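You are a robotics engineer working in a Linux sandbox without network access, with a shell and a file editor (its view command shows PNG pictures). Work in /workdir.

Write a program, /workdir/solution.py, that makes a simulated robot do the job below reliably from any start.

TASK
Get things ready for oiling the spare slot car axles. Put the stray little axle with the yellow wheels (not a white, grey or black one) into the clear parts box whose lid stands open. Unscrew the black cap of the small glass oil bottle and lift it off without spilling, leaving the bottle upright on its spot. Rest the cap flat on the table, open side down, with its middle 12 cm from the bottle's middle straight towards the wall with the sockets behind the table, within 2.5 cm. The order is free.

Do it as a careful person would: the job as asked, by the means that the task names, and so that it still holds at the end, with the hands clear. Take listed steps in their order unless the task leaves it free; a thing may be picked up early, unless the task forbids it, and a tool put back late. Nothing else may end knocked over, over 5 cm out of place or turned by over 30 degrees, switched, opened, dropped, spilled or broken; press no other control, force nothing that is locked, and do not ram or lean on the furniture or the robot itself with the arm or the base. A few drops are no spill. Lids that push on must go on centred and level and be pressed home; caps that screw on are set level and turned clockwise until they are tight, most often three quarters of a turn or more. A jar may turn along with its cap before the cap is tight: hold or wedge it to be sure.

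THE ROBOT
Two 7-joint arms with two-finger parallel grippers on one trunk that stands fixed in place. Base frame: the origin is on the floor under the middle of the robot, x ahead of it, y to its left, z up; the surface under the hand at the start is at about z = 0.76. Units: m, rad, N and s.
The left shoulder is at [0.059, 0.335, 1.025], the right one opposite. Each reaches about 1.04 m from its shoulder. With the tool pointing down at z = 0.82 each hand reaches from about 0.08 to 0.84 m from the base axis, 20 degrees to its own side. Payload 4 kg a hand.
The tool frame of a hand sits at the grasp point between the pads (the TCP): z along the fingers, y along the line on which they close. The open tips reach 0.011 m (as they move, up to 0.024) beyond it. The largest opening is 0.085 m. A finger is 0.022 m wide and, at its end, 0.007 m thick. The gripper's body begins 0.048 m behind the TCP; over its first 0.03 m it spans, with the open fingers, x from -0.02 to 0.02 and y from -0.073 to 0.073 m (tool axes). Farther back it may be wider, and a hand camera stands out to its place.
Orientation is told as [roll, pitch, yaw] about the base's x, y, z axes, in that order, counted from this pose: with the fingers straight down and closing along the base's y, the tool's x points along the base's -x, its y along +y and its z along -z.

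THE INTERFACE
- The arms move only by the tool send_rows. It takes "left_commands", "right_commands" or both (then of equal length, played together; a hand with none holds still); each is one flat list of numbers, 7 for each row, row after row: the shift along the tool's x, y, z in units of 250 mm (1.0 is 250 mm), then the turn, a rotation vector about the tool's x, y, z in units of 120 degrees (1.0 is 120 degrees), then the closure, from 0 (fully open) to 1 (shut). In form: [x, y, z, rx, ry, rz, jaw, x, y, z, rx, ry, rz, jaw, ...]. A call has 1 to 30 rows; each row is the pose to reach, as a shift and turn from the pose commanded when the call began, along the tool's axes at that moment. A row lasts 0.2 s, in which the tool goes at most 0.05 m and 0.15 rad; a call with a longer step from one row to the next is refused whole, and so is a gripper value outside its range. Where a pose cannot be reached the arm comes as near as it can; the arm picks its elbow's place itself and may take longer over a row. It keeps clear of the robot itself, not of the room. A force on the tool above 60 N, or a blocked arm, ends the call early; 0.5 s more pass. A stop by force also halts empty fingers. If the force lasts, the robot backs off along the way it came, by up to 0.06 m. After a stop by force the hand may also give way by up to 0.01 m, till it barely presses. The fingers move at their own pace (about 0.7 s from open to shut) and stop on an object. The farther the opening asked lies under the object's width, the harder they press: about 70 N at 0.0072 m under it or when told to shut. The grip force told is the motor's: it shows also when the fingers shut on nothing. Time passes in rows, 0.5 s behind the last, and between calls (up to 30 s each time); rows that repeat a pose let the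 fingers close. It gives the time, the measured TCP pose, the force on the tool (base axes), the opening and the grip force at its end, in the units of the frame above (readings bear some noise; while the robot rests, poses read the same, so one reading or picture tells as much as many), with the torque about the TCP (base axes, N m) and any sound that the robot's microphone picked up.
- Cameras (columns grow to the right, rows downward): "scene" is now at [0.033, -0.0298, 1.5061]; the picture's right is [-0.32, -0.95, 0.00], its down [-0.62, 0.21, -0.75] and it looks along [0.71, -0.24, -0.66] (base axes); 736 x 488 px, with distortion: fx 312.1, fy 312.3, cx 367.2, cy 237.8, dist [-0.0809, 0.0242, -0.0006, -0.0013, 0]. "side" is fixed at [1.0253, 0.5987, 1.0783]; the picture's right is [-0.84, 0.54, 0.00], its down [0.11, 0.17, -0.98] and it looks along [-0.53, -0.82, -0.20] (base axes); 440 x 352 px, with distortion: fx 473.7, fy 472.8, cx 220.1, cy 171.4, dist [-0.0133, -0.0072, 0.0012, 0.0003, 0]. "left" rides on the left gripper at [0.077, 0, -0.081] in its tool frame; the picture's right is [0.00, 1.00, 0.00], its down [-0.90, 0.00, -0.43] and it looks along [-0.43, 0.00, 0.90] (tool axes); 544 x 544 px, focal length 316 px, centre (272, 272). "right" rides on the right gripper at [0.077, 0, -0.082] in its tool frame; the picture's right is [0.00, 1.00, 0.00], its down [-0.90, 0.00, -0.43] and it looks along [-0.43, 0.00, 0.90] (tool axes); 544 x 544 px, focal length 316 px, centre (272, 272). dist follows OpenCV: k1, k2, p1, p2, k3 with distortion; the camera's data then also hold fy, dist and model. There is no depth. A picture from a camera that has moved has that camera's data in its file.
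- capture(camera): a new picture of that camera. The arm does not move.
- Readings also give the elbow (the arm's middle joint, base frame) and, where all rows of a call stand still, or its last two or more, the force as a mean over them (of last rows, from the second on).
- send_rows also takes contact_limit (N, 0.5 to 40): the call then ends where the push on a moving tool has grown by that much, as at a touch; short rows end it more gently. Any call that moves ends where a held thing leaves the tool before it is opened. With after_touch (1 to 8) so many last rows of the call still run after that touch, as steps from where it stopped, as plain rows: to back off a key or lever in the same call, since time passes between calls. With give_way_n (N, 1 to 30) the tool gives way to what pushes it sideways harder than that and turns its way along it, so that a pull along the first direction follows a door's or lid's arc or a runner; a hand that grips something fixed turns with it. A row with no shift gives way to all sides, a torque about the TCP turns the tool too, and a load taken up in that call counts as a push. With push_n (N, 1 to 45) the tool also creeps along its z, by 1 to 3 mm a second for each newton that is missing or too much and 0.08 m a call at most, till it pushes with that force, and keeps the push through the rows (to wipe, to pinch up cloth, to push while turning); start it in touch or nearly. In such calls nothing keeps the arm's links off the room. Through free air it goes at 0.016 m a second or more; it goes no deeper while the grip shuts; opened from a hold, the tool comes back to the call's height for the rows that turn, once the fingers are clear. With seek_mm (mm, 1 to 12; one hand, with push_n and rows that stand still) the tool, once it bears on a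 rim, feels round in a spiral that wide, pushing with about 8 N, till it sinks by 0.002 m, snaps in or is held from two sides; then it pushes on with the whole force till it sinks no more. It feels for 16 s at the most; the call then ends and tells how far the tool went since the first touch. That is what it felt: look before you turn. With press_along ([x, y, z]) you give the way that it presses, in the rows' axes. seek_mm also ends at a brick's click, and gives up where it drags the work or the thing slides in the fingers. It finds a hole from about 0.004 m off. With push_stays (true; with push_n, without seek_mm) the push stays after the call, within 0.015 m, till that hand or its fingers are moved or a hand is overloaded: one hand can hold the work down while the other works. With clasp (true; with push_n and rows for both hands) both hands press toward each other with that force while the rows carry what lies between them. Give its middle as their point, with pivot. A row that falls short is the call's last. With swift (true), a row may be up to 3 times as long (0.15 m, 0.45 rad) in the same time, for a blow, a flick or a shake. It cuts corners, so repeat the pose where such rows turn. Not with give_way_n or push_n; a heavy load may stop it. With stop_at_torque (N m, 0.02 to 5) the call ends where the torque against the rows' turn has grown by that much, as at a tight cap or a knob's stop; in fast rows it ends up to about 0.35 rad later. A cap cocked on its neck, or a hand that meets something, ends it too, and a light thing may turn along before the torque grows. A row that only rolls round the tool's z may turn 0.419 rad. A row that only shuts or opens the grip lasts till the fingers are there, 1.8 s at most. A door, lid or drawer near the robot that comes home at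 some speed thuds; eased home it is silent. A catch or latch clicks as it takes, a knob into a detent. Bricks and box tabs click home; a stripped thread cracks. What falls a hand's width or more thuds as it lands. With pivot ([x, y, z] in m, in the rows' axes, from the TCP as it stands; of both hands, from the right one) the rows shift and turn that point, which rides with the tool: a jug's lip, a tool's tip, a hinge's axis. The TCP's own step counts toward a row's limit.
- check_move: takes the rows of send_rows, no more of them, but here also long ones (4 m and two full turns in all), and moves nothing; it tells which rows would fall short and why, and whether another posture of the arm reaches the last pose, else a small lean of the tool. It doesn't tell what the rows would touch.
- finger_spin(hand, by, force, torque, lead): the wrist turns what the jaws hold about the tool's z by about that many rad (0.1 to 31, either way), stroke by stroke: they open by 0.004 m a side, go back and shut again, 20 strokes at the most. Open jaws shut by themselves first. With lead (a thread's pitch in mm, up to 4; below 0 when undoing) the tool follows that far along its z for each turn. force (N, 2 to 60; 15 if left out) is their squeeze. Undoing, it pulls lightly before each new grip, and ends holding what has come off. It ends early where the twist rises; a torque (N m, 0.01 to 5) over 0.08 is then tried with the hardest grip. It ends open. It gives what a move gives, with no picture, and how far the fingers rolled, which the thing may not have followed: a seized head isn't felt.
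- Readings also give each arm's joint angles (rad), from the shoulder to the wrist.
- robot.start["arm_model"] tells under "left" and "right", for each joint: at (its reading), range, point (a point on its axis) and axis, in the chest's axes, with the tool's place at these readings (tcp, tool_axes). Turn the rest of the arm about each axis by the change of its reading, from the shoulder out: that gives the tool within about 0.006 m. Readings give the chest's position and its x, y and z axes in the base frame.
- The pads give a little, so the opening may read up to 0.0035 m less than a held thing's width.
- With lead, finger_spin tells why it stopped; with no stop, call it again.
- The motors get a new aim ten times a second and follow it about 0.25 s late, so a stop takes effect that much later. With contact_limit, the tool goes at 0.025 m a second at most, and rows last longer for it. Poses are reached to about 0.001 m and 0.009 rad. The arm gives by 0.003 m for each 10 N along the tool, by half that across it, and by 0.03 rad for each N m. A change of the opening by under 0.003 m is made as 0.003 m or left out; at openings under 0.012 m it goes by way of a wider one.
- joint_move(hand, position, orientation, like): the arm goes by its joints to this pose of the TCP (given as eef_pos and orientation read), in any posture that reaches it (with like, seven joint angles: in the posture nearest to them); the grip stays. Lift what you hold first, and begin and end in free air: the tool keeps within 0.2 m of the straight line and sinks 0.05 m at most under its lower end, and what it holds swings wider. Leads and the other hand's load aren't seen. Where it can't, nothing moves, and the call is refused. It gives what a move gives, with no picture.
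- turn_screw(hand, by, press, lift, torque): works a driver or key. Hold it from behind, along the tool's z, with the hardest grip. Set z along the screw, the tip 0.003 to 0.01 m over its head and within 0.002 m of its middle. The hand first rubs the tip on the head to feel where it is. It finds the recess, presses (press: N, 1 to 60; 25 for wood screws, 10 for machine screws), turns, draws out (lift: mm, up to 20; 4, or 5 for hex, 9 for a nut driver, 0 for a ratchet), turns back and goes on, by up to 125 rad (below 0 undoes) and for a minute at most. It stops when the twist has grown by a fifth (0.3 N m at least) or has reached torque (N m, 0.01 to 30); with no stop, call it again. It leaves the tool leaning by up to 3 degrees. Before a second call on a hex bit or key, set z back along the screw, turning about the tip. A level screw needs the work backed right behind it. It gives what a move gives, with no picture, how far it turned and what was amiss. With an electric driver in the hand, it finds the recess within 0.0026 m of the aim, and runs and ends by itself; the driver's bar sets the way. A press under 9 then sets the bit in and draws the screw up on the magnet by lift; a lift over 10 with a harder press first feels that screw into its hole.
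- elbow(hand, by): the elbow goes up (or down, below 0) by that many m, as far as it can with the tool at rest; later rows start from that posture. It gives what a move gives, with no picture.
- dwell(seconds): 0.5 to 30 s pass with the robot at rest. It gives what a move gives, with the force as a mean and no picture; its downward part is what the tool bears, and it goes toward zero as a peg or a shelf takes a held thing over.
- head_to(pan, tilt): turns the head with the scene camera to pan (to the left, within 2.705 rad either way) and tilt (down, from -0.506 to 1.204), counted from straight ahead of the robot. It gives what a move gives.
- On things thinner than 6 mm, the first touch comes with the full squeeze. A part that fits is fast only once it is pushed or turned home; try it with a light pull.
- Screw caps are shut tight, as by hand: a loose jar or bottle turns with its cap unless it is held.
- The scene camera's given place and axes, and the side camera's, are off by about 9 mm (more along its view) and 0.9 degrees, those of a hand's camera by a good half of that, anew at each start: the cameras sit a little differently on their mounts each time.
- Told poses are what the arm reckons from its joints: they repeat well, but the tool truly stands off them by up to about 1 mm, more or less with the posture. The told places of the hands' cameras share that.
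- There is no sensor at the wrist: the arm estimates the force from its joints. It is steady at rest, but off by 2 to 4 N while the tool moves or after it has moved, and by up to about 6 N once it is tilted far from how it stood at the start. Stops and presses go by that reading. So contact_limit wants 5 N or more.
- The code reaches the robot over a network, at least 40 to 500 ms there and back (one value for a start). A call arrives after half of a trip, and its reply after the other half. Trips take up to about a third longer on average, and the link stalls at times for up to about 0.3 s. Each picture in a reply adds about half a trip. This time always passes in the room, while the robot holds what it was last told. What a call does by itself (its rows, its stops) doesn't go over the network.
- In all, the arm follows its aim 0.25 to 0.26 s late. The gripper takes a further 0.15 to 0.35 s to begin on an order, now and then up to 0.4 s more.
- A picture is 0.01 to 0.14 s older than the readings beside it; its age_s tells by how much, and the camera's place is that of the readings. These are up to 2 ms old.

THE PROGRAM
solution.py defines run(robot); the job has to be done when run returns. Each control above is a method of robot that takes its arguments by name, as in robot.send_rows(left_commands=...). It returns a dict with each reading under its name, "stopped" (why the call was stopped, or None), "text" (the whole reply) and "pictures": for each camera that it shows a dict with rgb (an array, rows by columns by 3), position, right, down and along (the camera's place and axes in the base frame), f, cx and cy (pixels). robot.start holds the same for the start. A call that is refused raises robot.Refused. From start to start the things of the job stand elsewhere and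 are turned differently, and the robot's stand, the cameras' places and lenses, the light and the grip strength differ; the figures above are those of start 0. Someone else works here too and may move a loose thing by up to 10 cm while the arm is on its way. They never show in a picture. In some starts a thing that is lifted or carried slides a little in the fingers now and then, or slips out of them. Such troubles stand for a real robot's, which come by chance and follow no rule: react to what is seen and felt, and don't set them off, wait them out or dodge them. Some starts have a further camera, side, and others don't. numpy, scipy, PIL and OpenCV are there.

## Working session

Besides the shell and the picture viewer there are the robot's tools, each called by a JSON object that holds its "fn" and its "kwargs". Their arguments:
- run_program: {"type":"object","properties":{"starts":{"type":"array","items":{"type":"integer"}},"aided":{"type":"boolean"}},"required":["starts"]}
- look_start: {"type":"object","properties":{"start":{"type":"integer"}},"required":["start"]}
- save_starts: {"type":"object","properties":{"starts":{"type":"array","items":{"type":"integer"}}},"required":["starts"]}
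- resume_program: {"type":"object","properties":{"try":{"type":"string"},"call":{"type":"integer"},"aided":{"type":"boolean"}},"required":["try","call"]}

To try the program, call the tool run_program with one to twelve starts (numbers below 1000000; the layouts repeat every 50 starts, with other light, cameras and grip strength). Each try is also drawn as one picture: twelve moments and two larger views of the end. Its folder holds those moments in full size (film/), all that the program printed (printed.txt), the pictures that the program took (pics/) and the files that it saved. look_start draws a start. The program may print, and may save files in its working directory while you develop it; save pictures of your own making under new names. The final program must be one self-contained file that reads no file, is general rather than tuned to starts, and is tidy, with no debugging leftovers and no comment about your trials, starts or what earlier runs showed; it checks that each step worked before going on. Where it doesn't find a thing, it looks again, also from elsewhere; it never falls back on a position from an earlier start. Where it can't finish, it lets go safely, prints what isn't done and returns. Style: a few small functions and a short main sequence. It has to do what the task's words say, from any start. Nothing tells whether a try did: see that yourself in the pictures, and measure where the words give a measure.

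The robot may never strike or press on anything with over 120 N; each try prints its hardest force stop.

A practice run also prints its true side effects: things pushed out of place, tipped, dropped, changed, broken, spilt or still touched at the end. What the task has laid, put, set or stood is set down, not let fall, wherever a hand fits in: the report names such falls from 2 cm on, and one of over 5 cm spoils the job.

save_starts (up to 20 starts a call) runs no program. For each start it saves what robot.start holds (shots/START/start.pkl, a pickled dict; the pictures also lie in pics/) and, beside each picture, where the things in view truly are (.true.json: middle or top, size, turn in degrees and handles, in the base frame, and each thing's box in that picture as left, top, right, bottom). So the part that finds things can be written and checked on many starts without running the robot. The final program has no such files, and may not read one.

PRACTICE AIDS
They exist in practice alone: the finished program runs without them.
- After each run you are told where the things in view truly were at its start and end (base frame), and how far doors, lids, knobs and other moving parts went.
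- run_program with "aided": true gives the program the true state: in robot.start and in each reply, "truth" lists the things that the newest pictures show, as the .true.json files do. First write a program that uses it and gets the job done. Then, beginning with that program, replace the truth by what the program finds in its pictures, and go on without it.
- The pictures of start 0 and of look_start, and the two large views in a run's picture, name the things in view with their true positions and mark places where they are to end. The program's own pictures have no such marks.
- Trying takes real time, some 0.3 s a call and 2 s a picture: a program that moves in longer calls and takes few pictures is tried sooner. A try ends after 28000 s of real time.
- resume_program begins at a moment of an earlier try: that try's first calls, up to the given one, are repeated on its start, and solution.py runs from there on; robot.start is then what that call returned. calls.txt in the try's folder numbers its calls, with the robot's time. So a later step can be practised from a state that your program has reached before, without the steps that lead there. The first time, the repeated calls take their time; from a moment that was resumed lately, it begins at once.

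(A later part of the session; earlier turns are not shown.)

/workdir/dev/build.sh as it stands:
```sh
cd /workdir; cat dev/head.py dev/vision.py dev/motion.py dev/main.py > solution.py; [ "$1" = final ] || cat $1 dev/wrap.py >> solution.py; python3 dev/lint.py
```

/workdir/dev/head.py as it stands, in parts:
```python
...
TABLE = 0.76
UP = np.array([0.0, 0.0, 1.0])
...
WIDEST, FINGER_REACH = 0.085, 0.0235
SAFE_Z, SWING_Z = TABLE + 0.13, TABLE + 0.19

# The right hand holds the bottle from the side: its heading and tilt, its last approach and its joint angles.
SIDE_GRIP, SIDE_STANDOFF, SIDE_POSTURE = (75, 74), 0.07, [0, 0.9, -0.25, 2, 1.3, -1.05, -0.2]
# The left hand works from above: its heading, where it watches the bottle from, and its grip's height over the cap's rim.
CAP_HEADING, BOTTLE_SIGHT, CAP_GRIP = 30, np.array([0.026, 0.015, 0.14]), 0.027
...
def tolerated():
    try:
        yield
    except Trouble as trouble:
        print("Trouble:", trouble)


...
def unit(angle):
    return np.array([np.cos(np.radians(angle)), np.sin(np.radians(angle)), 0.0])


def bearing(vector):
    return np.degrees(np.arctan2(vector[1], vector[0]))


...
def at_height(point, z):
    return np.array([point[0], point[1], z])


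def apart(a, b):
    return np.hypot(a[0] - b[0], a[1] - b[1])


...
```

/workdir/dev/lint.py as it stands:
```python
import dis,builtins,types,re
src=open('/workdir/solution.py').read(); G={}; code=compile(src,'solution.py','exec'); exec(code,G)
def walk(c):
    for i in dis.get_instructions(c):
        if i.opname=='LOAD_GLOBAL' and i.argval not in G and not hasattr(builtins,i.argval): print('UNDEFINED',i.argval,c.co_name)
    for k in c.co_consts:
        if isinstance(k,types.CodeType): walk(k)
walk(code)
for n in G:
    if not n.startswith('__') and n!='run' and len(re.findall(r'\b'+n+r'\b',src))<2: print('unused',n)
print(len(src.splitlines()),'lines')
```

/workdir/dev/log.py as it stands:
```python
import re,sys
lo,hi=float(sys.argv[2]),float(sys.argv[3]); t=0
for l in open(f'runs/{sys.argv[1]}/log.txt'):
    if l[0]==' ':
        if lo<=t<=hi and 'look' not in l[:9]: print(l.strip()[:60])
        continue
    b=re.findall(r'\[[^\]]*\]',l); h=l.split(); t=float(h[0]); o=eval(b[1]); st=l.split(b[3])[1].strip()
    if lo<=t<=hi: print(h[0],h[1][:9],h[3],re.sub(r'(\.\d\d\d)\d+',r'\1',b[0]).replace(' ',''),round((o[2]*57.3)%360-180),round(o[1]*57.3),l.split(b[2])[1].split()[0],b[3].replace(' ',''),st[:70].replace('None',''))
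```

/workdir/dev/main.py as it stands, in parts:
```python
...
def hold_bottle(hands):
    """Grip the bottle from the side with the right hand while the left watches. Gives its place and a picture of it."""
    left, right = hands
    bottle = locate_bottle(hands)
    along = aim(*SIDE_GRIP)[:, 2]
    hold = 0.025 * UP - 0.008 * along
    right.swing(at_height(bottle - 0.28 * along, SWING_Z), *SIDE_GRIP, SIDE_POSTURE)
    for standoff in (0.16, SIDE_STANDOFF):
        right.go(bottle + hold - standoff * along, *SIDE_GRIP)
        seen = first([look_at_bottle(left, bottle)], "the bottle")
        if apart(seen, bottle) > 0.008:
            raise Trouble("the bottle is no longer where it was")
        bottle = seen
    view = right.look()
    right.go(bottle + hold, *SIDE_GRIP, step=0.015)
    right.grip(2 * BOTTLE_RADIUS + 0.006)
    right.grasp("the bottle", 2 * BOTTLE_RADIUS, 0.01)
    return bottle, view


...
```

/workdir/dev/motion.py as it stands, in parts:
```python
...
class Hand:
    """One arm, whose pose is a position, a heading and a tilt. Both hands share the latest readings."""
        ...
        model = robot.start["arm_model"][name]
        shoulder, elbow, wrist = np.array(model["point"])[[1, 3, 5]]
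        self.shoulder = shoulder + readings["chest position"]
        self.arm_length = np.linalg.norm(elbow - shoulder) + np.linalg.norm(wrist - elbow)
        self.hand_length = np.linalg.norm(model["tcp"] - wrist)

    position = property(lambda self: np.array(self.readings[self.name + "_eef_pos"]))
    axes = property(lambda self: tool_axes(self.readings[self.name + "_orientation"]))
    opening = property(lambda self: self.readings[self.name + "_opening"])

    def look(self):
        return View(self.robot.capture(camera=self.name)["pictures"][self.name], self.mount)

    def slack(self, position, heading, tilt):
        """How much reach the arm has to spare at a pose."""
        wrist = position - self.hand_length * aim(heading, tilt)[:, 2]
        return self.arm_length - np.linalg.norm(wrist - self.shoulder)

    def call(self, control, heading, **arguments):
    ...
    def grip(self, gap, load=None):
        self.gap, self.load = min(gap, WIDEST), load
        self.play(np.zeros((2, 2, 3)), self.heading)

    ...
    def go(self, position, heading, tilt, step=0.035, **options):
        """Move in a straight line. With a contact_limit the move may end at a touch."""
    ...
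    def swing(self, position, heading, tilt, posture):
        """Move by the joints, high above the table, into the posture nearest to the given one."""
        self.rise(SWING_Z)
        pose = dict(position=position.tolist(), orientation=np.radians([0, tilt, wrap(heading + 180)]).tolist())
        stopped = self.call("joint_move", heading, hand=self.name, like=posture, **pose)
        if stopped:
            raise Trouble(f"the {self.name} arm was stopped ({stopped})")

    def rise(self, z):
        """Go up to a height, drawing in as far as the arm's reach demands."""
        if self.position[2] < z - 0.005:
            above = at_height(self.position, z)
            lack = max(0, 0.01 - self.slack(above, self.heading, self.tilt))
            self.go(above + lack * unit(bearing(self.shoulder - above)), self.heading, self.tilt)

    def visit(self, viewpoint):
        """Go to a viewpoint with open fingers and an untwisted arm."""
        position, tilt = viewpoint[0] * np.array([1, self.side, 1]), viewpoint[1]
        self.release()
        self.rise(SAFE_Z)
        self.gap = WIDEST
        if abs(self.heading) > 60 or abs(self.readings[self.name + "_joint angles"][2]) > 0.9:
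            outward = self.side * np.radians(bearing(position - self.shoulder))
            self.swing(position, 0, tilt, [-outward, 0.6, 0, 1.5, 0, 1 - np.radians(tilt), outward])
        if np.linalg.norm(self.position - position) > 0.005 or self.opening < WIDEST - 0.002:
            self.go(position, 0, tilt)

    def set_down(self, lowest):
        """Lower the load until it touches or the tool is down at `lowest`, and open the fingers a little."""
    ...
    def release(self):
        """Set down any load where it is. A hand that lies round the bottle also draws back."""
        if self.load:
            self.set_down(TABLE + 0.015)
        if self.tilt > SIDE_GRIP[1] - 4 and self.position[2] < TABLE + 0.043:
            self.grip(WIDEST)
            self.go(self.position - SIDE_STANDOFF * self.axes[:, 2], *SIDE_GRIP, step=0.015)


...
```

```bash
cd /workdir && python3 -c "
import pickle,glob,os
for d in sorted(glob.glob('shots/*'),key=lambda s:int(s.split('/')[1])):
    s=pickle.load(open(d+'/start.pkl','rb'))
    n=d.split('/')[1]
    print(n,[round(x,2) for x in s['left_eef_pos']],[round(x,2) for x in s['right_eef_pos']], [g.split('/')[1][:3] for g in glob.glob(f'runs/*_start{n}')][-1:], end=' | ')
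"; cat dev/data.py; cat dev/show.py; cat dev/boxes.py
```

```text
0 [0.51, 0.18, 1.05] [0.5, -0.2, 1.05] ['005'] | 1 [0.49, 0.24, 1.07] [0.49, -0.24, 1.07] ['006'] | 2 [0.4, 0.23, 1.11] [0.42, -0.18, 1.1] ['007'] | 3 [0.5, 0.21, 1.02] [0.42, -0.19, 1.07] ['006'] | 4 [0.48, 0.25, 1.07] [0.43, -0.16, 1.07] ['008'] | 5 [0.51, 0.19, 1.02] [0.44, -0.12, 1.1] ['009'] | 6 [0.41, 0.21, 1.1] [0.43, -0.17, 1.11] ['009'] | 7 [0.47, 0.27, 1.11] [0.44, -0.12, 1.12] ['007'] | 8 [0.48, 0.26, 1.02] [0.44, -0.14, 1.1] ['009'] | 9 [0.42, 0.18, 1.12] [0.51, -0.19, 1.03] ['009'] | 10 [0.41, 0.21, 1.11] [0.44, -0.14, 1.06] ['009'] | 11 [0.42, 0.19, 1.12] [0.53, -0.11, 1.02] ['007'] | 12 [0.39, 0.24, 1.12] [0.44, -0.14, 1.06] ['009'] | 13 [0.42, 0.18, 1.11] [0.4, -0.23, 1.11] ['009'] | 14 [0.41, 0.2, 1.08] [0.43, -0.16, 1.12] ['009'] | 15 [0.44, 0.14, 1.09] [0.51, -0.2, 1.02] [] | 16 [0.48, 0.25, 1.06] [0.44, -0.13, 1.04] [] | 17 [0.49, 0.24, 1.02] [0.43, -0.15, 1.12] ['007'] | 18 [0.4, 0.23, 1.12] [0.45, -0.09, 1.09] ['007'] | 19 [0.4, 0.22, 1.12] [0.42, -0.19, 1.08] [] | 20 [0.41, 0.21, 1.08] [0.44, -0.14, 1.09] [] | 21 [0.5, 0.22, 1.06] [0.5, -0.22, 1.06] [] | 22 [0.45, 0.31, 1.07] [0.45, -0.11, 1.09] [] | 23 [0.46, 0.28, 1.02] [0.45, -0.1, 1.04] [] | 24 [0.51, 0.2, 1.04] [0.43, -0.15, 1.06] [] | 25 [0.43, 0.17, 1.1] [0.42, -0.19, 1.07] [] | 26 [0.46, 0.29, 1.07] [0.45, -0.1, 1.05] ['008'] | 27 [0.52, 0.16, 1.04] [0.44, -0.14, 1.09] [] | 28 [0.44, 0.15, 1.12] [0.48, -0.25, 1.07] ['007'] | 29 [0.47, 0.27, 1.03] [0.51, -0.18, 1.04] [] | 30 [0.49, 0.24, 1.02] [0.44, -0.14, 1.12] [] | 31 [0.5, 0.22, 1.05] [0.5, -0.22, 1.04] ['016'] | 32 [0.43, 0.16, 1.06] [0.43, -0.16, 1.11] ['017'] | 33 [0.43, 0.16, 1.11] [0.5, -0.2, 1.02] ['015'] | 34 [0.43, 0.17, 1.09] [0.49, -0.23, 1.02] ['017'] | 35 [0.49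, 0.24, 1.02] [0.49, -0.23, 1.06] ['017'] | 36 [0.49, 0.24, 1.03] [0.43, -0.16, 1.07] ['017'] | 37 [0.41, 0.2, 1.08] [0.45, -0.11, 1.07] ['017'] | 38 [0.42, 0.18, 1.07] [0.43, -0.17, 1.07] ['017'] | 39 [0.5, 0.2, 1.03] [0.44, -0.12, 1.1] ['007'] | import pickle,glob,json,re,os,numpy as np
def truth(n):
    T={}
    for f in sorted(glob.glob(f'shots/{n%50}/pics/*.true.json')):
        d=json.load(open(f)); d=d if isinstance(d,list) else d.get('things',d)
        for t in d:
            if t['name']=='front axle' and t['centre'][2]>0.768: continue
            T.setdefault(t['name'],t)
    return T
def runs(pats,G):
    for f in sorted(sum([glob.glob(a+'/log.pkl') for a in pats],[])):
        L=pickle.load(open(f,'rb')); c=f.replace('log.pkl','mount.pkl')
        if not os.path.exists(c): pickle.dump({e['hand']:G['find_mount'](G['View'](e['pic'],np.zeros(6)),e['p'],e['R']) for e in L[:2]},open(c,'wb'))
        sh=pickle.load(open(c,'rb')); n=int(re.search(r'start(\d+)',f)[1])
        yield f.split('/')[1],truth(n),[(e,G['View'](e['pic'],sh[e['hand']])) for e in L]
import pickle,sys,cv2,numpy as np
# show.py run cols size tag...
L=pickle.load(open(f'runs/{sys.argv[1]}/log.pkl','rb')); cols=int(sys.argv[2]); sz=int(sys.argv[3])
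ims=[]
for i,e in enumerate(L):
    if e['tag'] in sys.argv[4:] or str(i) in sys.argv[4:]:
        im=cv2.resize(e['pic']['rgb'][...,::-1],(sz,sz),interpolation=cv2.INTER_AREA).copy(); cv2.putText(im,f"{i} {e['tag']} {e['hand']}",(4,14),0,.5,(0,0,255),1); ims.append(im)
while len(ims)%cols: ims.append(ims[0]*0)
cv2.imwrite('dev/m.png',np.vstack([np.hstack(ims[i:i+cols]) for i in range(0,len(ims),cols)]))
import pickle,glob,sys,cv2,numpy as np
ims=[]
for f in sorted(sum([glob.glob(a+'/log.pkl') for a in sys.argv[1:]],[])):
    L=[e for e in pickle.load(open(f,'rb')) if e['tag'] in('put_axle_in_box','lay_in_box')]
    im=cv2.resize(L[-1]['pic']['rgb'][150:300,180:380,::-1],None,fx=1.5,fy=1.5,interpolation=cv2.INTER_CUBIC).copy(); cv2.putText(im,f.split('/')[1],(4,14),0,.5,(0,0,255),1); ims.append(im)
while len(ims)%5: ims.append(ims[0]*0)
cv2.imwrite('dev/m0.png',np.vstack([np.hstack(ims[i:i+5]) for i in range(0,len(ims),5)]))
```

```bash
cd /workdir && python3 - <<'E'
import re
def sub(f,a,b):
    s=open(f).read(); assert s.count(a)==1,(f,a,s.count(a)); open(f,'w').write(s.replace(a,b))
sub('dev/head.py','''# The right hand holds the bottle from the side: its heading and tilt, its last approach and its joint angles.
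SIDE_GRIP, SIDE_STANDOFF, SIDE_POSTURE = (75, 74), 0.07, [0, 0.9, -0.25, 2, 1.3, -1.05, -0.2]
''','''# The right hand holds the bottle from the side: its heading and tilt, and the length of its last approach.
SIDE_GRIP, SIDE_STANDOFF = (75, 74), 0.07
# Where it takes up and leaves that posture, and its joint angles in it.
SIDE_ENTRY, SIDE_POSTURE = np.array([0.45, -0.18, SWING_Z]), [0, 0.9, -0.25, 2, 1.3, -1.05, -0.2]
''')
sub('dev/motion.py','''        self.gap = WIDEST
        if abs(self.heading) > 60 or abs(self.readings[self.name + "_joint angles"][2]) > 0.9:
            outward = self.side * np.radians(bearing(position - self.shoulder))
            self.swing(position, 0, tilt, [-outward, 0.6, 0, 1.5, 0, 1 - np.radians(tilt), outward])
''','''        self.gap = WIDEST
        if self.sideways:
            self.go(SIDE_ENTRY, *SIDE_GRIP)
        if abs(self.heading) > 60 or abs(self.readings[self.name + "_joint angles"][2]) > 0.9:
            outward = self.side * np.radians(bearing(position - self.shoulder))
            with tolerated():
                self.swing(position, 0, tilt, [-outward, 0.6, 0, 1.5, 0, 1 - np.radians(tilt), outward])
''')
sub('dev/motion.py','''        if self.tilt > SIDE_GRIP[1] - 4 and self.position[2] < TABLE + 0.043:''','''        if self.sideways and self.position[2] < TABLE + 0.043:''')
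sub('dev/motion.py','''    opening = property(lambda self: self.readings[self.name + "_opening"])
''','''    opening = property(lambda self: self.readings[self.name + "_opening"])
    sideways = property(lambda self: self.tilt > SIDE_GRIP[1] - 4)
''')
sub('dev/main.py','''right.swing(at_height(bottle - 0.28 * along, SWING_Z), *SIDE_GRIP, SIDE_POSTURE)''','''right.swing(SIDE_ENTRY, *SIDE_GRIP, SIDE_POSTURE)''')
E
sh dev/build.sh
```

```text
unused time
775 lines
```

{"fn": "run_program", "kwargs": {"starts": [34,15,16,19,20,21]}}

```text
start 34: the program ran to its end; ended at 165 s after 71 calls; force stops 0; side effects: none; picture: runs/018_start34/film.png
truly, at the start (base frame, m): front axle middle [0.526, -0.322, 0.764], turned 158.0 degrees; parts box middle [0.779, -0.003, 0.77], turned -90.0 degrees; axle oil bottle middle [0.49, 0.08, 0.8], turned -90.0 degrees; lid middle [0.49, 0.08, 0.834], turned -90.0 degrees; work table front strip top [0.525, 0.0, 0.76], turned -90.0 degrees; scorched armature middle [0.749, -0.268, 0.768], turned -98.0 degrees; split tyre middle [0.755, -0.235, 0.767], turned -90.0 degrees; parts tray middle [0.775, -0.27, 0.767], turned -90.0 degrees; chipped motor magnet middle [0.793, -0.225, 0.768], turned -90.0 degrees; rear wheelset middle [0.788, -0.305, 0.769], turned -115.0 degrees; motor armature middle [0.796, -0.262, 0.768], turned -70.0 degrees; brush holder middle [0.788, -0.055, 0.769], turned -90.0 degrees; slot car tyre middle [0.758, 0.005, 0.771], turned -75.0 degrees; body clip middle [0.802, -0.05, 0.769], turned -90.0 degrees; parts brush middle [0.73, -0.51, 0.768], turned -82.0 degrees; slot car chassis middle [0.786, -0.015, 0.771], turned -90.0 degrees
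truly, at the end (base frame, m): front axle middle [0.794, 0.033, 0.776], turned 87.0 degrees; parts box middle [0.779, -0.003, 0.77], turned -90.0 degrees; axle oil bottle middle [0.49, 0.08, 0.8], turned -89.0 degrees; lid middle [0.61, 0.081, 0.769], turned 57.0 degrees; work table front strip top [0.525, 0.0, 0.76], turned -90.0 degrees; slot car middle [0.73, 0.505, 0.778], turned 90.0 degrees; parts brush middle [0.73, -0.51, 0.768], turned -82.0 degrees; slot car middle [0.775, 0.495, 0.778], turned 90.0 degrees; pit board middle [0.775, 0.5, 0.764], turned -90.0 degrees; pliers middle [0.792, -0.5, 0.768], turned -96.0 degrees; slot car middle [0.82, 0.508, 0.777], turned 90.0 degrees; throttle plunger middle [0.772, 0.27, 0.81], slid to -0.0 (shut 0.0, open 0.013); sponge middle [0.75, -0.69, 0.776]; scorched armature middle [0.749, -0.268, 0.768], turned -98.0 degrees; rear wheelset middle [0.788, -0.305, 0.769], turned -115.0 degrees; speed controller middle [0.78, 0.27, 0.779], turned -90.0 degrees
truly, parts that move: throttle plunger slides from 0 (shut) to 13 (open) mm: -0 at the start, -0 to -0 on the way, -0 at the end; parts box lid turns from 0 (shut) to 172 (open) degrees: 172 at the start, 172 to 172 on the way, 172 at the end; parts box latch turns from 0 (shut) to 110 (open) degrees: 13 at the start, 13 to 13 on the way, 13 at the end
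Done: axle in the box
Done: bottle open and upright on its spot
Done: cap at rest behind the bottle

start 15: the program ran to its end; ended at 167 s after 70 calls; force stops 0; side effects: none; picture: runs/018_start15/film.png
truly, at the start (base frame, m): front axle middle [0.443, -0.099, 0.764], turned -34.0 degrees; parts box middle [0.779, -0.053, 0.77], turned -90.0 degrees; axle oil bottle middle [0.49, 0.03, 0.8], turned -90.0 degrees; lid middle [0.49, 0.03, 0.834], turned -90.0 degrees; work table front strip top [0.525, -0.05, 0.76], turned -90.0 degrees; split tyre middle [0.755, -0.285, 0.767], turned -90.0 degrees; scorched armature middle [0.749, -0.318, 0.768], turned -98.0 degrees; motor armature middle [0.766, -0.095, 0.774], turned -152.0 degrees; box divider middle [0.764, -0.087, 0.771], turned -90.0 degrees; motor armature middle [0.76, -0.097, 0.765], turned -165.0 degrees; motor armature middle [0.764, -0.105, 0.765], turned 165.0 degrees; motor magnet middle [0.754, -0.073, 0.765], turned -106.0 degrees; motor magnet middle [0.762, -0.072, 0.772], turned 174.0 degrees; motor magnet middle [0.766, -0.079, 0.772], turned -96.0 degrees; motor magnet middle [0.763, -0.068, 0.772], turned -6.0 degrees; motor magnet middle [0.77, -0.081, 0.772], turned 84.0 degrees
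truly, at the end (base frame, m): front axle middle [0.794, -0.018, 0.776], turned -93.0 degrees; parts box middle [0.779, -0.053, 0.77], turned -90.0 degrees; axle oil bottle middle [0.492, 0.029, 0.8], turned -91.0 degrees; lid middle [0.611, 0.03, 0.769], turned 59.0 degrees; work table front strip top [0.525, -0.05, 0.76], turned -90.0 degrees; slot car middle [0.73, 0.455, 0.778], turned 90.0 degrees; parts brush middle [0.73, -0.56, 0.768], turned -82.0 degrees; slot car middle [0.775, 0.445, 0.778], turned 90.0 degrees; pit board middle [0.775, 0.45, 0.764], turned -90.0 degrees; pliers middle [0.792, -0.55, 0.768], turned -96.0 degrees; scorched armature middle [0.749, -0.318, 0.768], turned -98.0 degrees; slot car middle [0.82, 0.458, 0.777], turned 90.0 degrees; rear wheelset middle [0.788, -0.355, 0.769], turned -115.0 degrees; parts tray middle [0.775, -0.32, 0.767], turned -90.0 degrees; split tyre middle [0.755, -0.285, 0.767], turned -90.0 degrees; motor armature middle [0.796, -0.312, 0.768], turned -70.0 degrees
truly, parts that move: throttle plunger slides from 0 (shut) to 13 (open) mm: -0 at the start, -0 to -0 on the way, -0 at the end
Done: axle in the box
Done: bottle open and upright on its spot
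Done: cap at rest behind the bottle

start 16: the program ran to its end; ended at 182 s after 76 calls; force stops 0; side effects: none; picture: runs/018_start16/film.png
truly, at the start (base frame, m): front axle middle [0.541, -0.127, 0.764], turned -95.0 degrees; parts box middle [0.829, 0.047, 0.77], turned -90.0 degrees; axle oil bottle middle [0.54, 0.13, 0.8], turned -90.0 degrees; lid middle [0.54, 0.13, 0.834], turned -90.0 degrees; work table front strip top [0.575, 0.05, 0.76], turned -90.0 degrees; throttle plunger middle [0.822, 0.32, 0.81], slid to -0.0 (shut 0.0, open 0.013)
truly, at the end (base frame, m): front axle middle [0.844, 0.082, 0.776], turned -91.0 degrees; parts box middle [0.829, 0.047, 0.77], turned -90.0 degrees; axle oil bottle middle [0.542, 0.13, 0.8], turned -92.0 degrees; lid middle [0.66, 0.129, 0.769], turned 58.0 degrees; work table front strip top [0.575, 0.05, 0.76], turned -90.0 degrees; parts brush middle [0.78, -0.46, 0.768], turned -82.0 degrees; slot car middle [0.78, 0.555, 0.778], turned 90.0 degrees; slot car middle [0.825, 0.545, 0.778], turned 90.0 degrees; pit board middle [0.825, 0.55, 0.764], turned -90.0 degrees; pliers middle [0.842, -0.45, 0.768], turned -96.0 degrees; sponge middle [0.8, -0.64, 0.776]; throttle plunger middle [0.822, 0.32, 0.81], slid to -0.0 (shut 0.0, open 0.013); speed controller middle [0.83, 0.32, 0.779], turned -90.0 degrees; slot car middle [0.87, 0.558, 0.777], turned 90.0 degrees; rear wheelset middle [0.838, -0.255, 0.769], turned -115.0 degrees; parts tray middle [0.825, -0.22, 0.767], turned -90.0 degrees
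truly, parts that move: throttle plunger slides from 0 (shut) to 13 (open) mm: -0 at the start, -0 to -0 on the way, -0 at the end
Done: axle in the box
Done: bottle open and upright on its spot
Done: cap at rest behind the bottle

start 19: the program ran to its end; ended at 167 s after 76 calls; force stops 0; side effects: none; picture: runs/018_start19/film.png
truly, at the start (base frame, m): front axle middle [0.595, -0.272, 0.764], turned 2.0 degrees; parts box middle [0.829, -0.003, 0.77], turned -90.0 degrees; axle oil bottle middle [0.54, 0.08, 0.8], turned -90.0 degrees; lid middle [0.54, 0.08, 0.834], turned -90.0 degrees; work table front strip top [0.575, 0.0, 0.76], turned -90.0 degrees
truly, at the end (base frame, m): parts box middle [0.829, -0.003, 0.77], turned -90.0 degrees; axle oil bottle middle [0.541, 0.08, 0.8], turned -90.0 degrees; lid middle [0.66, 0.079, 0.769], turned 60.0 degrees; work table front strip top [0.575, 0.0, 0.76], turned -90.0 degrees; slot car middle [0.78, 0.505, 0.778], turned 90.0 degrees; parts brush middle [0.78, -0.51, 0.768], turned -82.0 degrees; slot car middle [0.825, 0.495, 0.778], turned 90.0 degrees; pit board middle [0.825, 0.5, 0.764], turned -90.0 degrees; pliers middle [0.842, -0.5, 0.768], turned -96.0 degrees; slot car middle [0.87, 0.508, 0.777], turned 90.0 degrees; sponge middle [0.8, -0.69, 0.776]; throttle plunger middle [0.822, 0.27, 0.81], slid to -0.0 (shut 0.0, open 0.013); rear wheelset middle [0.838, -0.305, 0.769], turned -115.0 degrees; speed controller middle [0.83, 0.27, 0.779], turned -90.0 degrees; parts tray middle [0.825, -0.27, 0.767], turned -90.0 degrees; split tyre middle [0.805, -0.235, 0.767], turned -90.0 degrees
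truly, parts that move: throttle plunger slides from 0 (shut) to 13 (open) mm: -0 at the start, -0 to -0 on the way, -0 at the end
Done: axle in the box
Done: bottle open and upright on its spot
Done: cap at rest behind the bottle

start 20: the program ran to its end; ended at 156 s after 74 calls; force stops 0; side effects: none; picture: runs/018_start20/film.png
truly, at the start (base frame, m): front axle middle [0.631, -0.063, 0.764], turned 133.0 degrees; parts box middle [0.829, 0.047, 0.77], turned -90.0 degrees; axle oil bottle middle [0.54, 0.13, 0.8], turned -90.0 degrees; lid middle [0.54, 0.13, 0.834], turned -90.0 degrees; work table front strip top [0.575, 0.05, 0.76], turned -90.0 degrees
truly, at the end (base frame, m): front axle middle [0.844, 0.082, 0.776], turned 88.0 degrees; parts box middle [0.829, 0.047, 0.77], turned -90.0 degrees; axle oil bottle middle [0.541, 0.13, 0.8], turned -90.0 degrees; lid middle [0.662, 0.131, 0.769], turned 60.0 degrees; work table front strip top [0.575, 0.05, 0.76], turned -90.0 degrees; parts brush middle [0.78, -0.46, 0.768], turned -82.0 degrees; slot car middle [0.78, 0.555, 0.778], turned 90.0 degrees; slot car middle [0.825, 0.545, 0.778], turned 90.0 degrees; pit board middle [0.825, 0.55, 0.764], turned -90.0 degrees; pliers middle [0.842, -0.45, 0.768], turned -96.0 degrees; sponge middle [0.8, -0.64, 0.776]; throttle plunger middle [0.822, 0.32, 0.81], slid to -0.0 (shut 0.0, open 0.013); speed controller middle [0.83, 0.32, 0.779], turned -90.0 degrees; slot car middle [0.87, 0.558, 0.777], turned 90.0 degrees; scorched armature middle [0.799, -0.218, 0.768], turned -98.0 degrees; rear wheelset middle [0.838, -0.255, 0.769], turned -115.0 degrees
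truly, parts that move: throttle plunger slides from 0 (shut) to 13 (open) mm: -0 at the start, -0 to -0 on the way, -0 at the end
Done: axle in the box
Done: bottle open and upright on its spot
Done: cap at rest behind the bottle

start 21: the program ran to its end; ended at 154 s after 72 calls; force stops 0; side effects: none; picture: runs/018_start21/film.png
truly, at the start (base frame, m): front axle middle [0.67, -0.168, 0.764], turned 178.0 degrees; parts box middle [0.879, -0.003, 0.77], turned -90.0 degrees; axle oil bottle middle [0.59, 0.08, 0.8], turned -90.0 degrees; lid middle [0.59, 0.08, 0.834], turned -90.0 degrees; work table front strip top [0.625, 0.0, 0.76], turned -90.0 degrees
truly, at the end (base frame, m): front axle middle [0.894, 0.032, 0.776], turned 87.0 degrees; parts box middle [0.879, -0.003, 0.77], turned -90.0 degrees; axle oil bottle middle [0.591, 0.08, 0.8], turned -91.0 degrees; lid middle [0.711, 0.08, 0.769], turned 54.0 degrees; work table front strip top [0.625, 0.0, 0.76], turned -90.0 degrees; slot car middle [0.83, 0.505, 0.778], turned 90.0 degrees; parts brush middle [0.83, -0.51, 0.768], turned -82.0 degrees; slot car middle [0.875, 0.495, 0.778], turned 90.0 degrees; pit board middle [0.875, 0.5, 0.764], turned -90.0 degrees; pliers middle [0.892, -0.5, 0.768], turned -96.0 degrees; sponge middle [0.85, -0.69, 0.776]; slot car middle [0.92, 0.508, 0.777], turned 90.0 degrees; throttle plunger middle [0.872, 0.27, 0.81], slid to -0.0 (shut 0.0, open 0.013); scorched armature middle [0.849, -0.268, 0.768], turned -98.0 degrees; speed controller middle [0.88, 0.27, 0.779], turned -90.0 degrees; parts tray middle [0.875, -0.27, 0.767], turned -90.0 degrees
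truly, parts that move: throttle plunger slides from 0 (shut) to 13 (open) mm: -0 at the start, -0 to -0 on the way, -0 at the end
Done: axle in the box
Done: bottle open and upright on its spot
Done: cap at rest behind the bottle
```

```bash
cd /workdir && cat > dev/fault.py <<'E'

import sys
_real_run = run
FAULTS = set("axlemove axledrop boxmove bottlemove capdrop".split())
def run(robot):
    global pick_axle, lay_in_box, look_at_bottle
    rng = np.random.default_rng(int(robot.start["pictures"]["left"]["rgb"].sum()))
    def due(name):
        if name in FAULTS:
            FAULTS.discard(name); return True
    def offset(): return rng.uniform(0.04, 0.1) * unit(rng.uniform(0, 360))
    _pick, _lay, _look, _go = pick_axle, lay_in_box, look_at_bottle, Hand.go
    def pick_axle(hands, place, direction, bottle):
        if due("axlemove"):
            d = offset(); place = place + d; print("> axle believed off by", d.round(3))
        return _pick(hands, place, direction, bottle)
    def lay_in_box(hand, held, box, bottle):
        if "axledrop" not in FAULTS and due("boxmove"):
            d = offset(); box = box[0] + d, box[1] + rng.uniform(-15, 15); print("> box believed off by", d.round(3), round(box[1]))
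        return _lay(hand, held, box, bottle)
    def look_at_bottle(left, place):
        if sys._getframe(1).f_code.co_name == "hold_bottle" and due("bottlemove"):
            d = offset(); print("> bottle moved to", (place + d).round(3))
            left.go(at_height(place, SAFE_Z), 30, 0); left.go(place + 0.09 * UP, 30, 0, step=0.012); left.grip(0.03); left.grip(0.017)
            left.go(place + 0.094 * UP, 30, 0); left.go(place + d + 0.094 * UP, 30, 0, step=0.01); left.go(place + d + 0.09 * UP, 30, 0, step=0.002)
            left.grip(0.035); left.grip(WIDEST); left.rise(SAFE_Z)
        return _look(left, place)
    def go(self, position, heading, tilt, **kw):
        if self.load and apart(position, self.position) > 0.03 and due({"the axle": "axledrop", "the cap": "capdrop"}.get(self.load)):
            f = rng.uniform(0.1, 0.95) if self.load == "the axle" else rng.uniform(0.6, 1)
            _go(self, self.position + f * (position - self.position), self.heading + f * (heading - self.heading), self.tilt + f * (tilt - self.tilt))
            print("> dropping", self.load, self.position)
            self.readings.update(self.robot.send_rows(**{self.name + "_commands": [0, 0, 0, 0, 0, 0, 1 - (self.opening + 0.006) / WIDEST] * 2}))
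        return _go(self, position, heading, tilt, **kw)
    Hand.go = go
    _real_run(robot)
E
sh dev/build.sh dev/fault.py
```

```text
unused time
811 lines
```

{"fn": "run_program", "kwargs": {"starts": [22,23,24,25], "aided": true}}

```text
start 22: the program ran to its end; ended at 329 s after 162 calls; force stops 0; side effects: axle oil was pushed out of place; picture: runs/019_start22/film.png
truly, at the start (base frame, m): front axle middle [0.555, 0.026, 0.764], turned -95.0 degrees; parts box middle [0.779, 0.047, 0.77], turned -90.0 degrees; axle oil bottle middle [0.49, 0.13, 0.8], turned -90.0 degrees; lid middle [0.49, 0.13, 0.834], turned -90.0 degrees; work table front strip top [0.525, 0.05, 0.76], turned -90.0 degrees; throttle plunger middle [0.772, 0.32, 0.81], slid to -0.0 (shut 0.0, open 0.013); speed controller middle [0.78, 0.32, 0.779], turned -90.0 degrees
truly, at the end (base frame, m): front axle middle [0.794, 0.082, 0.776], turned -92.0 degrees; parts box middle [0.779, 0.047, 0.77], turned -90.0 degrees; axle oil bottle middle [0.512, 0.033, 0.8], turned -91.0 degrees; lid middle [0.633, 0.032, 0.769], turned 68.0 degrees; work table front strip top [0.525, 0.05, 0.76], turned -90.0 degrees; parts brush middle [0.73, -0.46, 0.768], turned -82.0 degrees; slot car middle [0.73, 0.555, 0.778], turned 90.0 degrees; slot car middle [0.775, 0.545, 0.778], turned 90.0 degrees; pit board middle [0.775, 0.55, 0.764], turned -90.0 degrees; pliers middle [0.792, -0.45, 0.768], turned -96.0 degrees; throttle plunger middle [0.772, 0.32, 0.81], slid to -0.0 (shut 0.0, open 0.013); sponge middle [0.75, -0.64, 0.776]; slot car middle [0.82, 0.558, 0.777], turned 90.0 degrees; speed controller middle [0.78, 0.32, 0.779], turned -90.0 degrees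; rear wheelset middle [0.788, -0.255, 0.769], turned -115.0 degrees; parts tray middle [0.775, -0.22, 0.767], turned -90.0 degrees
truly, parts that move: throttle plunger slides from 0 (shut) to 13 (open) mm: -0 at the start, -0 to -0 on the way, -0 at the end; parts box latch turns from 0 (shut) to 110 (open) degrees: 13 at the start, 13 to 13 on the way, 13 at the end; parts box lid turns from 0 (shut) to 172 (open) degrees: 172 at the start, 172 to 172 on the way, 172 at the end; armature tester button slides from 0 (shut) to 3 (open) mm: -0 at the start, -0 to -0 on the way, -0 at the end; gauss meter button slides from 0 (shut) to 3 (open) mm: -0 at the start, -0 to -0 on the way, -0 at the end
> axle believed off by [ 0.009 -0.064  0.   ]
Trouble: the axle is not to be seen
> dropping the axle [0.6444 0.0539 0.8216]
Trouble: the axle is not in the left hand
> box believed off by [ 0.053 -0.053  0.   ] 8
> bottle moved to [0.511 0.033 0.76 ]
Trouble: the bottle is not to be seen
> dropping the cap [0.5723 0.0331 0.878 ]
Trouble: the cap is not in the left hand
Trouble: the cap is not to be seen
Trouble: the cap is not to be seen
Trouble: the cap is not to be seen
Done: axle in the box
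Done: bottle open and upright on its spot
Done: cap at rest behind the bottle

start 23: the program ran to its end; ended at 231 s after 160 calls; force stops 0; side effects: axle oil was pushed out of place; picture: runs/019_start23/film.png
truly, at the start (base frame, m): front axle middle [0.589, 0.074, 0.764], turned 59.0 degrees; parts box middle [0.779, -0.003, 0.77], turned -90.0 degrees; axle oil bottle middle [0.49, 0.08, 0.8], turned -90.0 degrees; lid middle [0.49, 0.08, 0.834], turned -90.0 degrees; work table front strip top [0.525, 0.0, 0.76], turned -90.0 degrees; throttle plunger middle [0.772, 0.27, 0.81], slid to -0.0 (shut 0.0, open 0.013); speed controller middle [0.78, 0.27, 0.779], turned -90.0 degrees; motor magnet middle [0.756, -0.033, 0.765], turned -143.0 degrees; motor magnet middle [0.754, -0.023, 0.765], turned -106.0 degrees; slot car middle [0.73, 0.505, 0.778], turned 90.0 degrees; motor armature middle [0.766, -0.045, 0.774], turned -152.0 degrees; motor armature middle [0.76, -0.047, 0.765], turned -165.0 degrees; motor magnet middle [0.766, -0.03, 0.772], turned -96.0 degrees; motor armature middle [0.764, -0.055, 0.765], turned 165.0 degrees; slot car tyre middle [0.758, 0.005, 0.771], turned -75.0 degrees; slot car tyre middle [0.759, -0.006, 0.767], turned -83.0 degrees
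truly, at the end (base frame, m): front axle middle [0.794, 0.034, 0.777], turned 85.0 degrees; parts box middle [0.779, -0.003, 0.77], turned -90.0 degrees; axle oil bottle middle [0.432, 0.122, 0.8], turned -91.0 degrees; lid middle [0.432, 0.122, 0.834], turned -91.0 degrees; work table front strip top [0.525, 0.0, 0.76], turned -90.0 degrees; slot car middle [0.73, 0.505, 0.778], turned 90.0 degrees; purple car rear wheels middle [0.73, 0.485, 0.774], turned to 0.0 degrees (shut 0.0, open 360.0); purple car front wheels middle [0.73, 0.524, 0.774], turned to 0.0 degrees (shut 0.0, open 360.0); parts brush middle [0.73, -0.51, 0.768], turned -82.0 degrees; slot car middle [0.775, 0.495, 0.778], turned 90.0 degrees; green car rear wheels middle [0.775, 0.475, 0.774], turned to 0.0 degrees (shut 0.0, open 360.0); green car front wheels middle [0.775, 0.514, 0.774], turned to 0.0 degrees (shut 0.0, open 360.0); pit board middle [0.775, 0.5, 0.764], turned -90.0 degrees; pliers middle [0.792, -0.5, 0.768], turned -96.0 degrees; slot car middle [0.82, 0.508, 0.777], turned 90.0 degrees; throttle plunger middle [0.772, 0.27, 0.81], slid to -0.0 (shut 0.0, open 0.013)
truly, parts that move: throttle plunger slides from 0 (shut) to 13 (open) mm: -0 at the start, -0 to -0 on the way, -0 at the end; purple car rear wheels turns from 0 (shut) to 360 (open) degrees: 0 at the start, 0 to 0 on the way, 0 at the end; purple car front wheels turns from 0 (shut) to 360 (open) degrees: 0 at the start, 0 to 0 on the way, 0 at the end; green car rear wheels turns from 0 (shut) to 360 (open) degrees: 0 at the start, 0 to 0 on the way, 0 at the end; green car front wheels turns from 0 (shut) to 360 (open) degrees: 0 at the start, 0 to 0 on the way, 0 at the end
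> axle believed off by [ 0.081 -0.006  0.   ]
Trouble: the axle is not to be seen
> dropping the axle [0.6302 0.0629 0.8226]
Trouble: the axle is not in the left hand
> box believed off by [-0.058  0.056  0.   ] 2
Trouble: the open box is not to be seen
> bottle moved to [0.434 0.121 0.76 ]
Trouble: the bottle is not to be seen
Trouble: the capped bottle is not to be seen within reach
Trouble: the capped bottle is not to be seen within reach
Trouble: the capped bottle is not to be seen within reach
Trouble: the capped bottle is not to be seen within reach
Trouble: the capped bottle is not to be seen within reach
Trouble: giving up after 6 attempts
Done: axle in the box
Not done: bottle open and upright on its spot
Not done: cap at rest behind the bottle

start 24: the program ran to its end; ended at 285 s after 158 calls; force stops 0; side effects: axle oil was pushed out of place; picture: runs/019_start24/film.png
truly, at the start (base frame, m): front axle middle [0.567, 0.059, 0.764], turned 98.0 degrees; parts box middle [0.779, -0.053, 0.77], turned -90.0 degrees; axle oil bottle middle [0.49, 0.03, 0.8], turned -90.0 degrees; lid middle [0.49, 0.03, 0.834], turned -90.0 degrees; work table front strip top [0.525, -0.05, 0.76], turned -90.0 degrees; throttle plunger middle [0.772, 0.22, 0.81], slid to -0.0 (shut 0.0, open 0.013); speed controller middle [0.78, 0.22, 0.779], turned -90.0 degrees; purple car rear wheels middle [0.73, 0.435, 0.774], turned to 0.0 degrees (shut 0.0, open 360.0); slot car middle [0.73, 0.455, 0.778], turned 90.0 degrees; motor end bell middle [0.767, -0.019, 0.773], turned -87.0 degrees; controller lead middle [0.843, 0.18, 0.765]; motor magnet middle [0.754, -0.073, 0.765], turned -106.0 degrees; motor magnet middle [0.756, -0.083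, 0.765], turned -143.0 degrees; motor magnet middle [0.762, -0.072, 0.772], turned 174.0 degrees; motor armature middle [0.766, -0.095, 0.774], turned -152.0 degrees; slot car wheel middle [0.79, 0.006, 0.764], turned -20.0 degrees
truly, at the end (base frame, m): front axle middle [0.794, -0.018, 0.777], turned 89.0 degrees; parts box middle [0.779, -0.053, 0.77], turned -90.0 degrees; axle oil bottle middle [0.559, 0.056, 0.8], turned -91.0 degrees; lid middle [0.679, 0.056, 0.769], turned 66.0 degrees; work table front strip top [0.525, -0.05, 0.76], turned -90.0 degrees; slot car middle [0.73, 0.455, 0.778], turned 90.0 degrees; parts brush middle [0.73, -0.56, 0.768], turned -82.0 degrees; slot car middle [0.775, 0.445, 0.778], turned 90.0 degrees; pit board middle [0.775, 0.45, 0.764], turned -90.0 degrees; pliers middle [0.792, -0.55, 0.768], turned -96.0 degrees; scorched armature middle [0.749, -0.318, 0.768], turned -98.0 degrees; slot car middle [0.82, 0.458, 0.777], turned 90.0 degrees; rear wheelset middle [0.788, -0.355, 0.769], turned -115.0 degrees; parts tray middle [0.775, -0.32, 0.767], turned -90.0 degrees; split tyre middle [0.755, -0.285, 0.767], turned -90.0 degrees; cross screwdriver middle [0.72, 0.72, 0.775], turned -85.0 degrees
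truly, parts that move: throttle plunger slides from 0 (shut) to 13 (open) mm: -0 at the start, -0 to -0 on the way, -0 at the end; purple car rear wheels turns from 0 (shut) to 360 (open) degrees: 0 at the start, 0 to 0 on the way, 0 at the end
> axle believed off by [ 0.075 -0.009  0.   ]
Trouble: the axle is not to be seen
> dropping the axle [0.6866 0.0026 0.8219]
Trouble: the axle is not in the left hand
> box believed off by [-0.037  0.055  0.   ] 0
Trouble: the open box is not to be seen
> bottle moved to [0.559 0.056 0.76 ]
Trouble: the bottle is not to be seen
> dropping the cap [0.6221 0.0562 0.8782]
Trouble: the cap is not in the left hand
Trouble: the cap is not to be seen
Done: axle in the box
Done: bottle open and upright on its spot
Done: cap at rest behind the bottle

start 25: the program ran to its end; ended at 249 s after 133 calls; force stops 0; side effects: axle oil was pushed out of place; axle oil/cap was dropped, not set down; picture: runs/019_start25/film.png
truly, at the start (base frame, m): front axle middle [0.605, -0.292, 0.764], turned 132.0 degrees; parts box middle [0.879, -0.053, 0.77], turned -90.0 degrees; axle oil bottle middle [0.59, 0.03, 0.8], turned -90.0 degrees; lid middle [0.59, 0.03, 0.834], turned -90.0 degrees; work table front strip top [0.625, -0.05, 0.76], turned -90.0 degrees
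truly, at the end (base frame, m): parts box middle [0.879, -0.053, 0.77], turned -90.0 degrees; axle oil bottle middle [0.576, -0.052, 0.8], turned -90.0 degrees; lid middle [0.634, -0.037, 0.769], turned 97.0 degrees; work table front strip top [0.625, -0.05, 0.76], turned -90.0 degrees; slot car tyre middle [0.858, -0.045, 0.771], turned -75.0 degrees; slot car tyre middle [0.865, -0.056, 0.772], turned -46.0 degrees; box divider middle [0.866, -0.038, 0.771], turned -90.0 degrees; slot car tyre middle [0.869, -0.045, 0.772], turned -91.0 degrees; motor end bell middle [0.867, -0.019, 0.773], turned -87.0 degrees; motor bulkhead middle [0.866, -0.019, 0.765], turned -3.0 degrees; motor armature middle [0.866, -0.095, 0.774], turned -152.0 degrees; front axle middle [0.886, -0.02, 0.776], turned -84.0 degrees; slot car chassis middle [0.886, -0.065, 0.771], turned -90.0 degrees; slot car tyre middle [0.886, -0.004, 0.764], turned 1.0 degrees; rear axle middle [0.892, -0.008, 0.773], turned -103.0 degrees; brush holder middle [0.888, -0.105, 0.769], turned -90.0 degrees
truly, parts that move: throttle plunger slides from 0 (shut) to 13 (open) mm: -0 at the start, -0 to -0 on the way, -0 at the end; gauss meter button slides from 0 (shut) to 3 (open) mm: -0 at the start, -0 to -0 on the way, -0 at the end; armature tester button slides from 0 (shut) to 3 (open) mm: -0 at the start, -0 to -0 on the way, -0 at the end
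> axle believed off by [ 0.085 -0.043  0.   ]
Trouble: the axle is not to be seen
> dropping the axle [ 0.7732 -0.0823  0.8197]
Trouble: the axle is not in the right hand
> box believed off by [ 0.037 -0.016  0.   ] 14
> bottle moved to [ 0.577 -0.051  0.76 ]
Trouble: the bottle is not to be seen
> dropping the cap [ 0.6341 -0.0351  0.8774]
Trouble: the cap is not in the left hand
Trouble: the cap is not to be seen
Trouble: the right hand did not arrive (out of reach)
Trouble: the right hand did not arrive (out of reach)
Done: axle in the box
Done: bottle open and upright on its spot
Not done: cap at rest behind the bottle
```

```bash
cd /workdir && grep -n look runs/019_start23/log.txt | grep -v look_at_bottle.send | awk '{printf "%s:%s%s ",$3,$4,$5}'; echo; python3 dev/log.py 019_start25 190 260 | cut -c1-150
```

```text
0:get_bearingsleft 1:get_bearingsright 2:surveyleft 3:surveyleft 4:surveyleft 5:surveyleft 6:look_at_bottleleft 7:pick_axleleft 8:surveyleft 9:surveyleft 10:surveyleft 11:look_at_bottleleft 12:pick_axleleft 13:pick_axleleft 14:surveyleft 15:surveyleft 16:surveyleft 17:look_at_bottleleft 18:pick_axleleft 19:pick_axleleft 20:lay_in_boxleft 21:surveyleft 22:surveyleft 23:surveyleft 24:look_at_bottleleft 25:pick_axleleft 26:pick_axleleft 27:lay_in_boxleft 28:lay_in_boxleft 29:surveyleft 30:look_at_bottleleft 31:look_at_bottleleft 32:surveyleft 33:surveyright 34:surveyleft 35:surveyright 36:look_at_bottleleft 37:surveyleft 38:surveyright 39:surveyleft 40:surveyright 41:surveyleft 42:surveyright 43:look_at_bottleleft 44:surveyleft 45:surveyright 46:surveyleft 47:surveyright 48:surveyleft 49:surveyright 50:surveyleft 51:surveyright 52:surveyleft 53:surveyright 54:surveyleft 55:surveyright 56:surveyleft 57:surveyright 58:surveyleft 59:surveyright 60:surveyleft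 61:surveyright 62:look_at_bottleleft 63:surveyleft 64:surveyright 
191.3 unscrew l [0.576,-0.050,0.890] 30 0 0.0436 [0.7,0.9,0.3,0.9,-0.2,1.3,-1.0] 
192.9 unscrew l [0.577,-0.051,0.851] 30 0 0.0436 [0.7,1.0,0.3,1.0,-0.3,1.2,-1.0] 
218.4 unscrew l [0.575,-0.051,0.860] 140 0 0.0235 [0.9,1.0,0.6,1.0,-0.5,1.3,-2.8] it has come off its thread and is still held
lid [0.576, -0.053, 0.843] -161.0 [0.024, 0.024, 0.018]
219.9 unscrew l [0.574,-0.050,0.878] 140 0 0.0235 [0.9,1.0,0.6,0.9,-0.5,1.4,-2.8] 
lid [0.575, -0.052, 0.861] -161.0 [0.024, 0.024, 0.018]
223.7 lower_cap l [0.634,-0.035,0.877] 40 0 0.0235 [0.6,1.1,0.3,0.6,-0.3,1.5,-1.2] 
lid [0.634, -0.037, 0.861] 100.0 [0.024, 0.024, 0.018]
225.1 lower_cap l [0.634,-0.035,0.877] 40 0 0.0293 [0.6,1.1,0.3,0.6,-0.3,1.5,-1.2] 
lid [0.634, -0.037, 0.769] 97.0 [0.024, 0.024, 0.018]
226.5 lower_cap l [0.646,-0.032,0.878] 20 0 0.0185 [0.6,1.1,0.2,0.5,-0.2,1.5,-0.8] 
227.5 rise l [0.646,-0.032,0.889] 20 0 0.0185 [0.6,1.1,0.2,0.5,-0.2,1.5,-0.8] 
228.7 set_down r [0.574,-0.057,0.787] 75 74 0.0308 [-0.1,1.2,-0.1,1.8,1.4,-1.2,-0.1] stopped in row 3 (right hand): the force on the tool changed by a
230.3 grip r [0.574,-0.057,0.787] 75 74 0.0405 [-0.1,1.2,-0.1,1.8,1.4,-1.2,-0.1] 
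231.9 grip r [0.574,-0.057,0.787] 75 74 0.0851 [-0.1,1.2,-0.1,1.8,1.4,-1.2,-0.1] 
233.7 release r [0.556,-0.122,0.807] 75 74 0.0851 [-0.2,1.1,-0.0,1.9,1.5,-1.3,-0.2] 
237.7 visit l [0.559,0.480,0.960] 0 15 0.0851 [-0.3,0.4,0.1,1.7,-0.2,0.8,0.5] 
239.1 rise r [0.556,-0.122,0.890] 74 74 0.0851 [-0.2,0.9,-0.0,1.9,1.6,-1.3,-0.3] 
242.8 travel r [0.696,-0.051,0.890] 30 10 0.0851 [0.7,1.0,0.9,0.9,2.3,-1.3,-2.6] 
244.0 travel r [0.696,-0.05,0.830] 30 10 0.0851 [0.7,1.1,0.9,1.0,2.2,-1.2,-2.6] 
246.4 travel r [0.696,-0.050,0.829] -2 10 0.0851 [0.9,1.4,1.7,1.0,1.6,-1.6,-3.1] 
247.7 rise r [0.695,-0.049,0.841] -2 10 0.0851 [0.9,1.4,1.8,1.0,1.6,-1.6,-3.1] 
248.5 rise r [0.694,-0.048,0.852] -1 10 0.0851 [0.9,1.4,1.8,1.0,1.6,-1.6,-3.1] 
```

```bash
cd /workdir && python3 dev/show.py 019_start23 4 380 20 32 33 34 35 36 37 38
```

```text
(no output)
```

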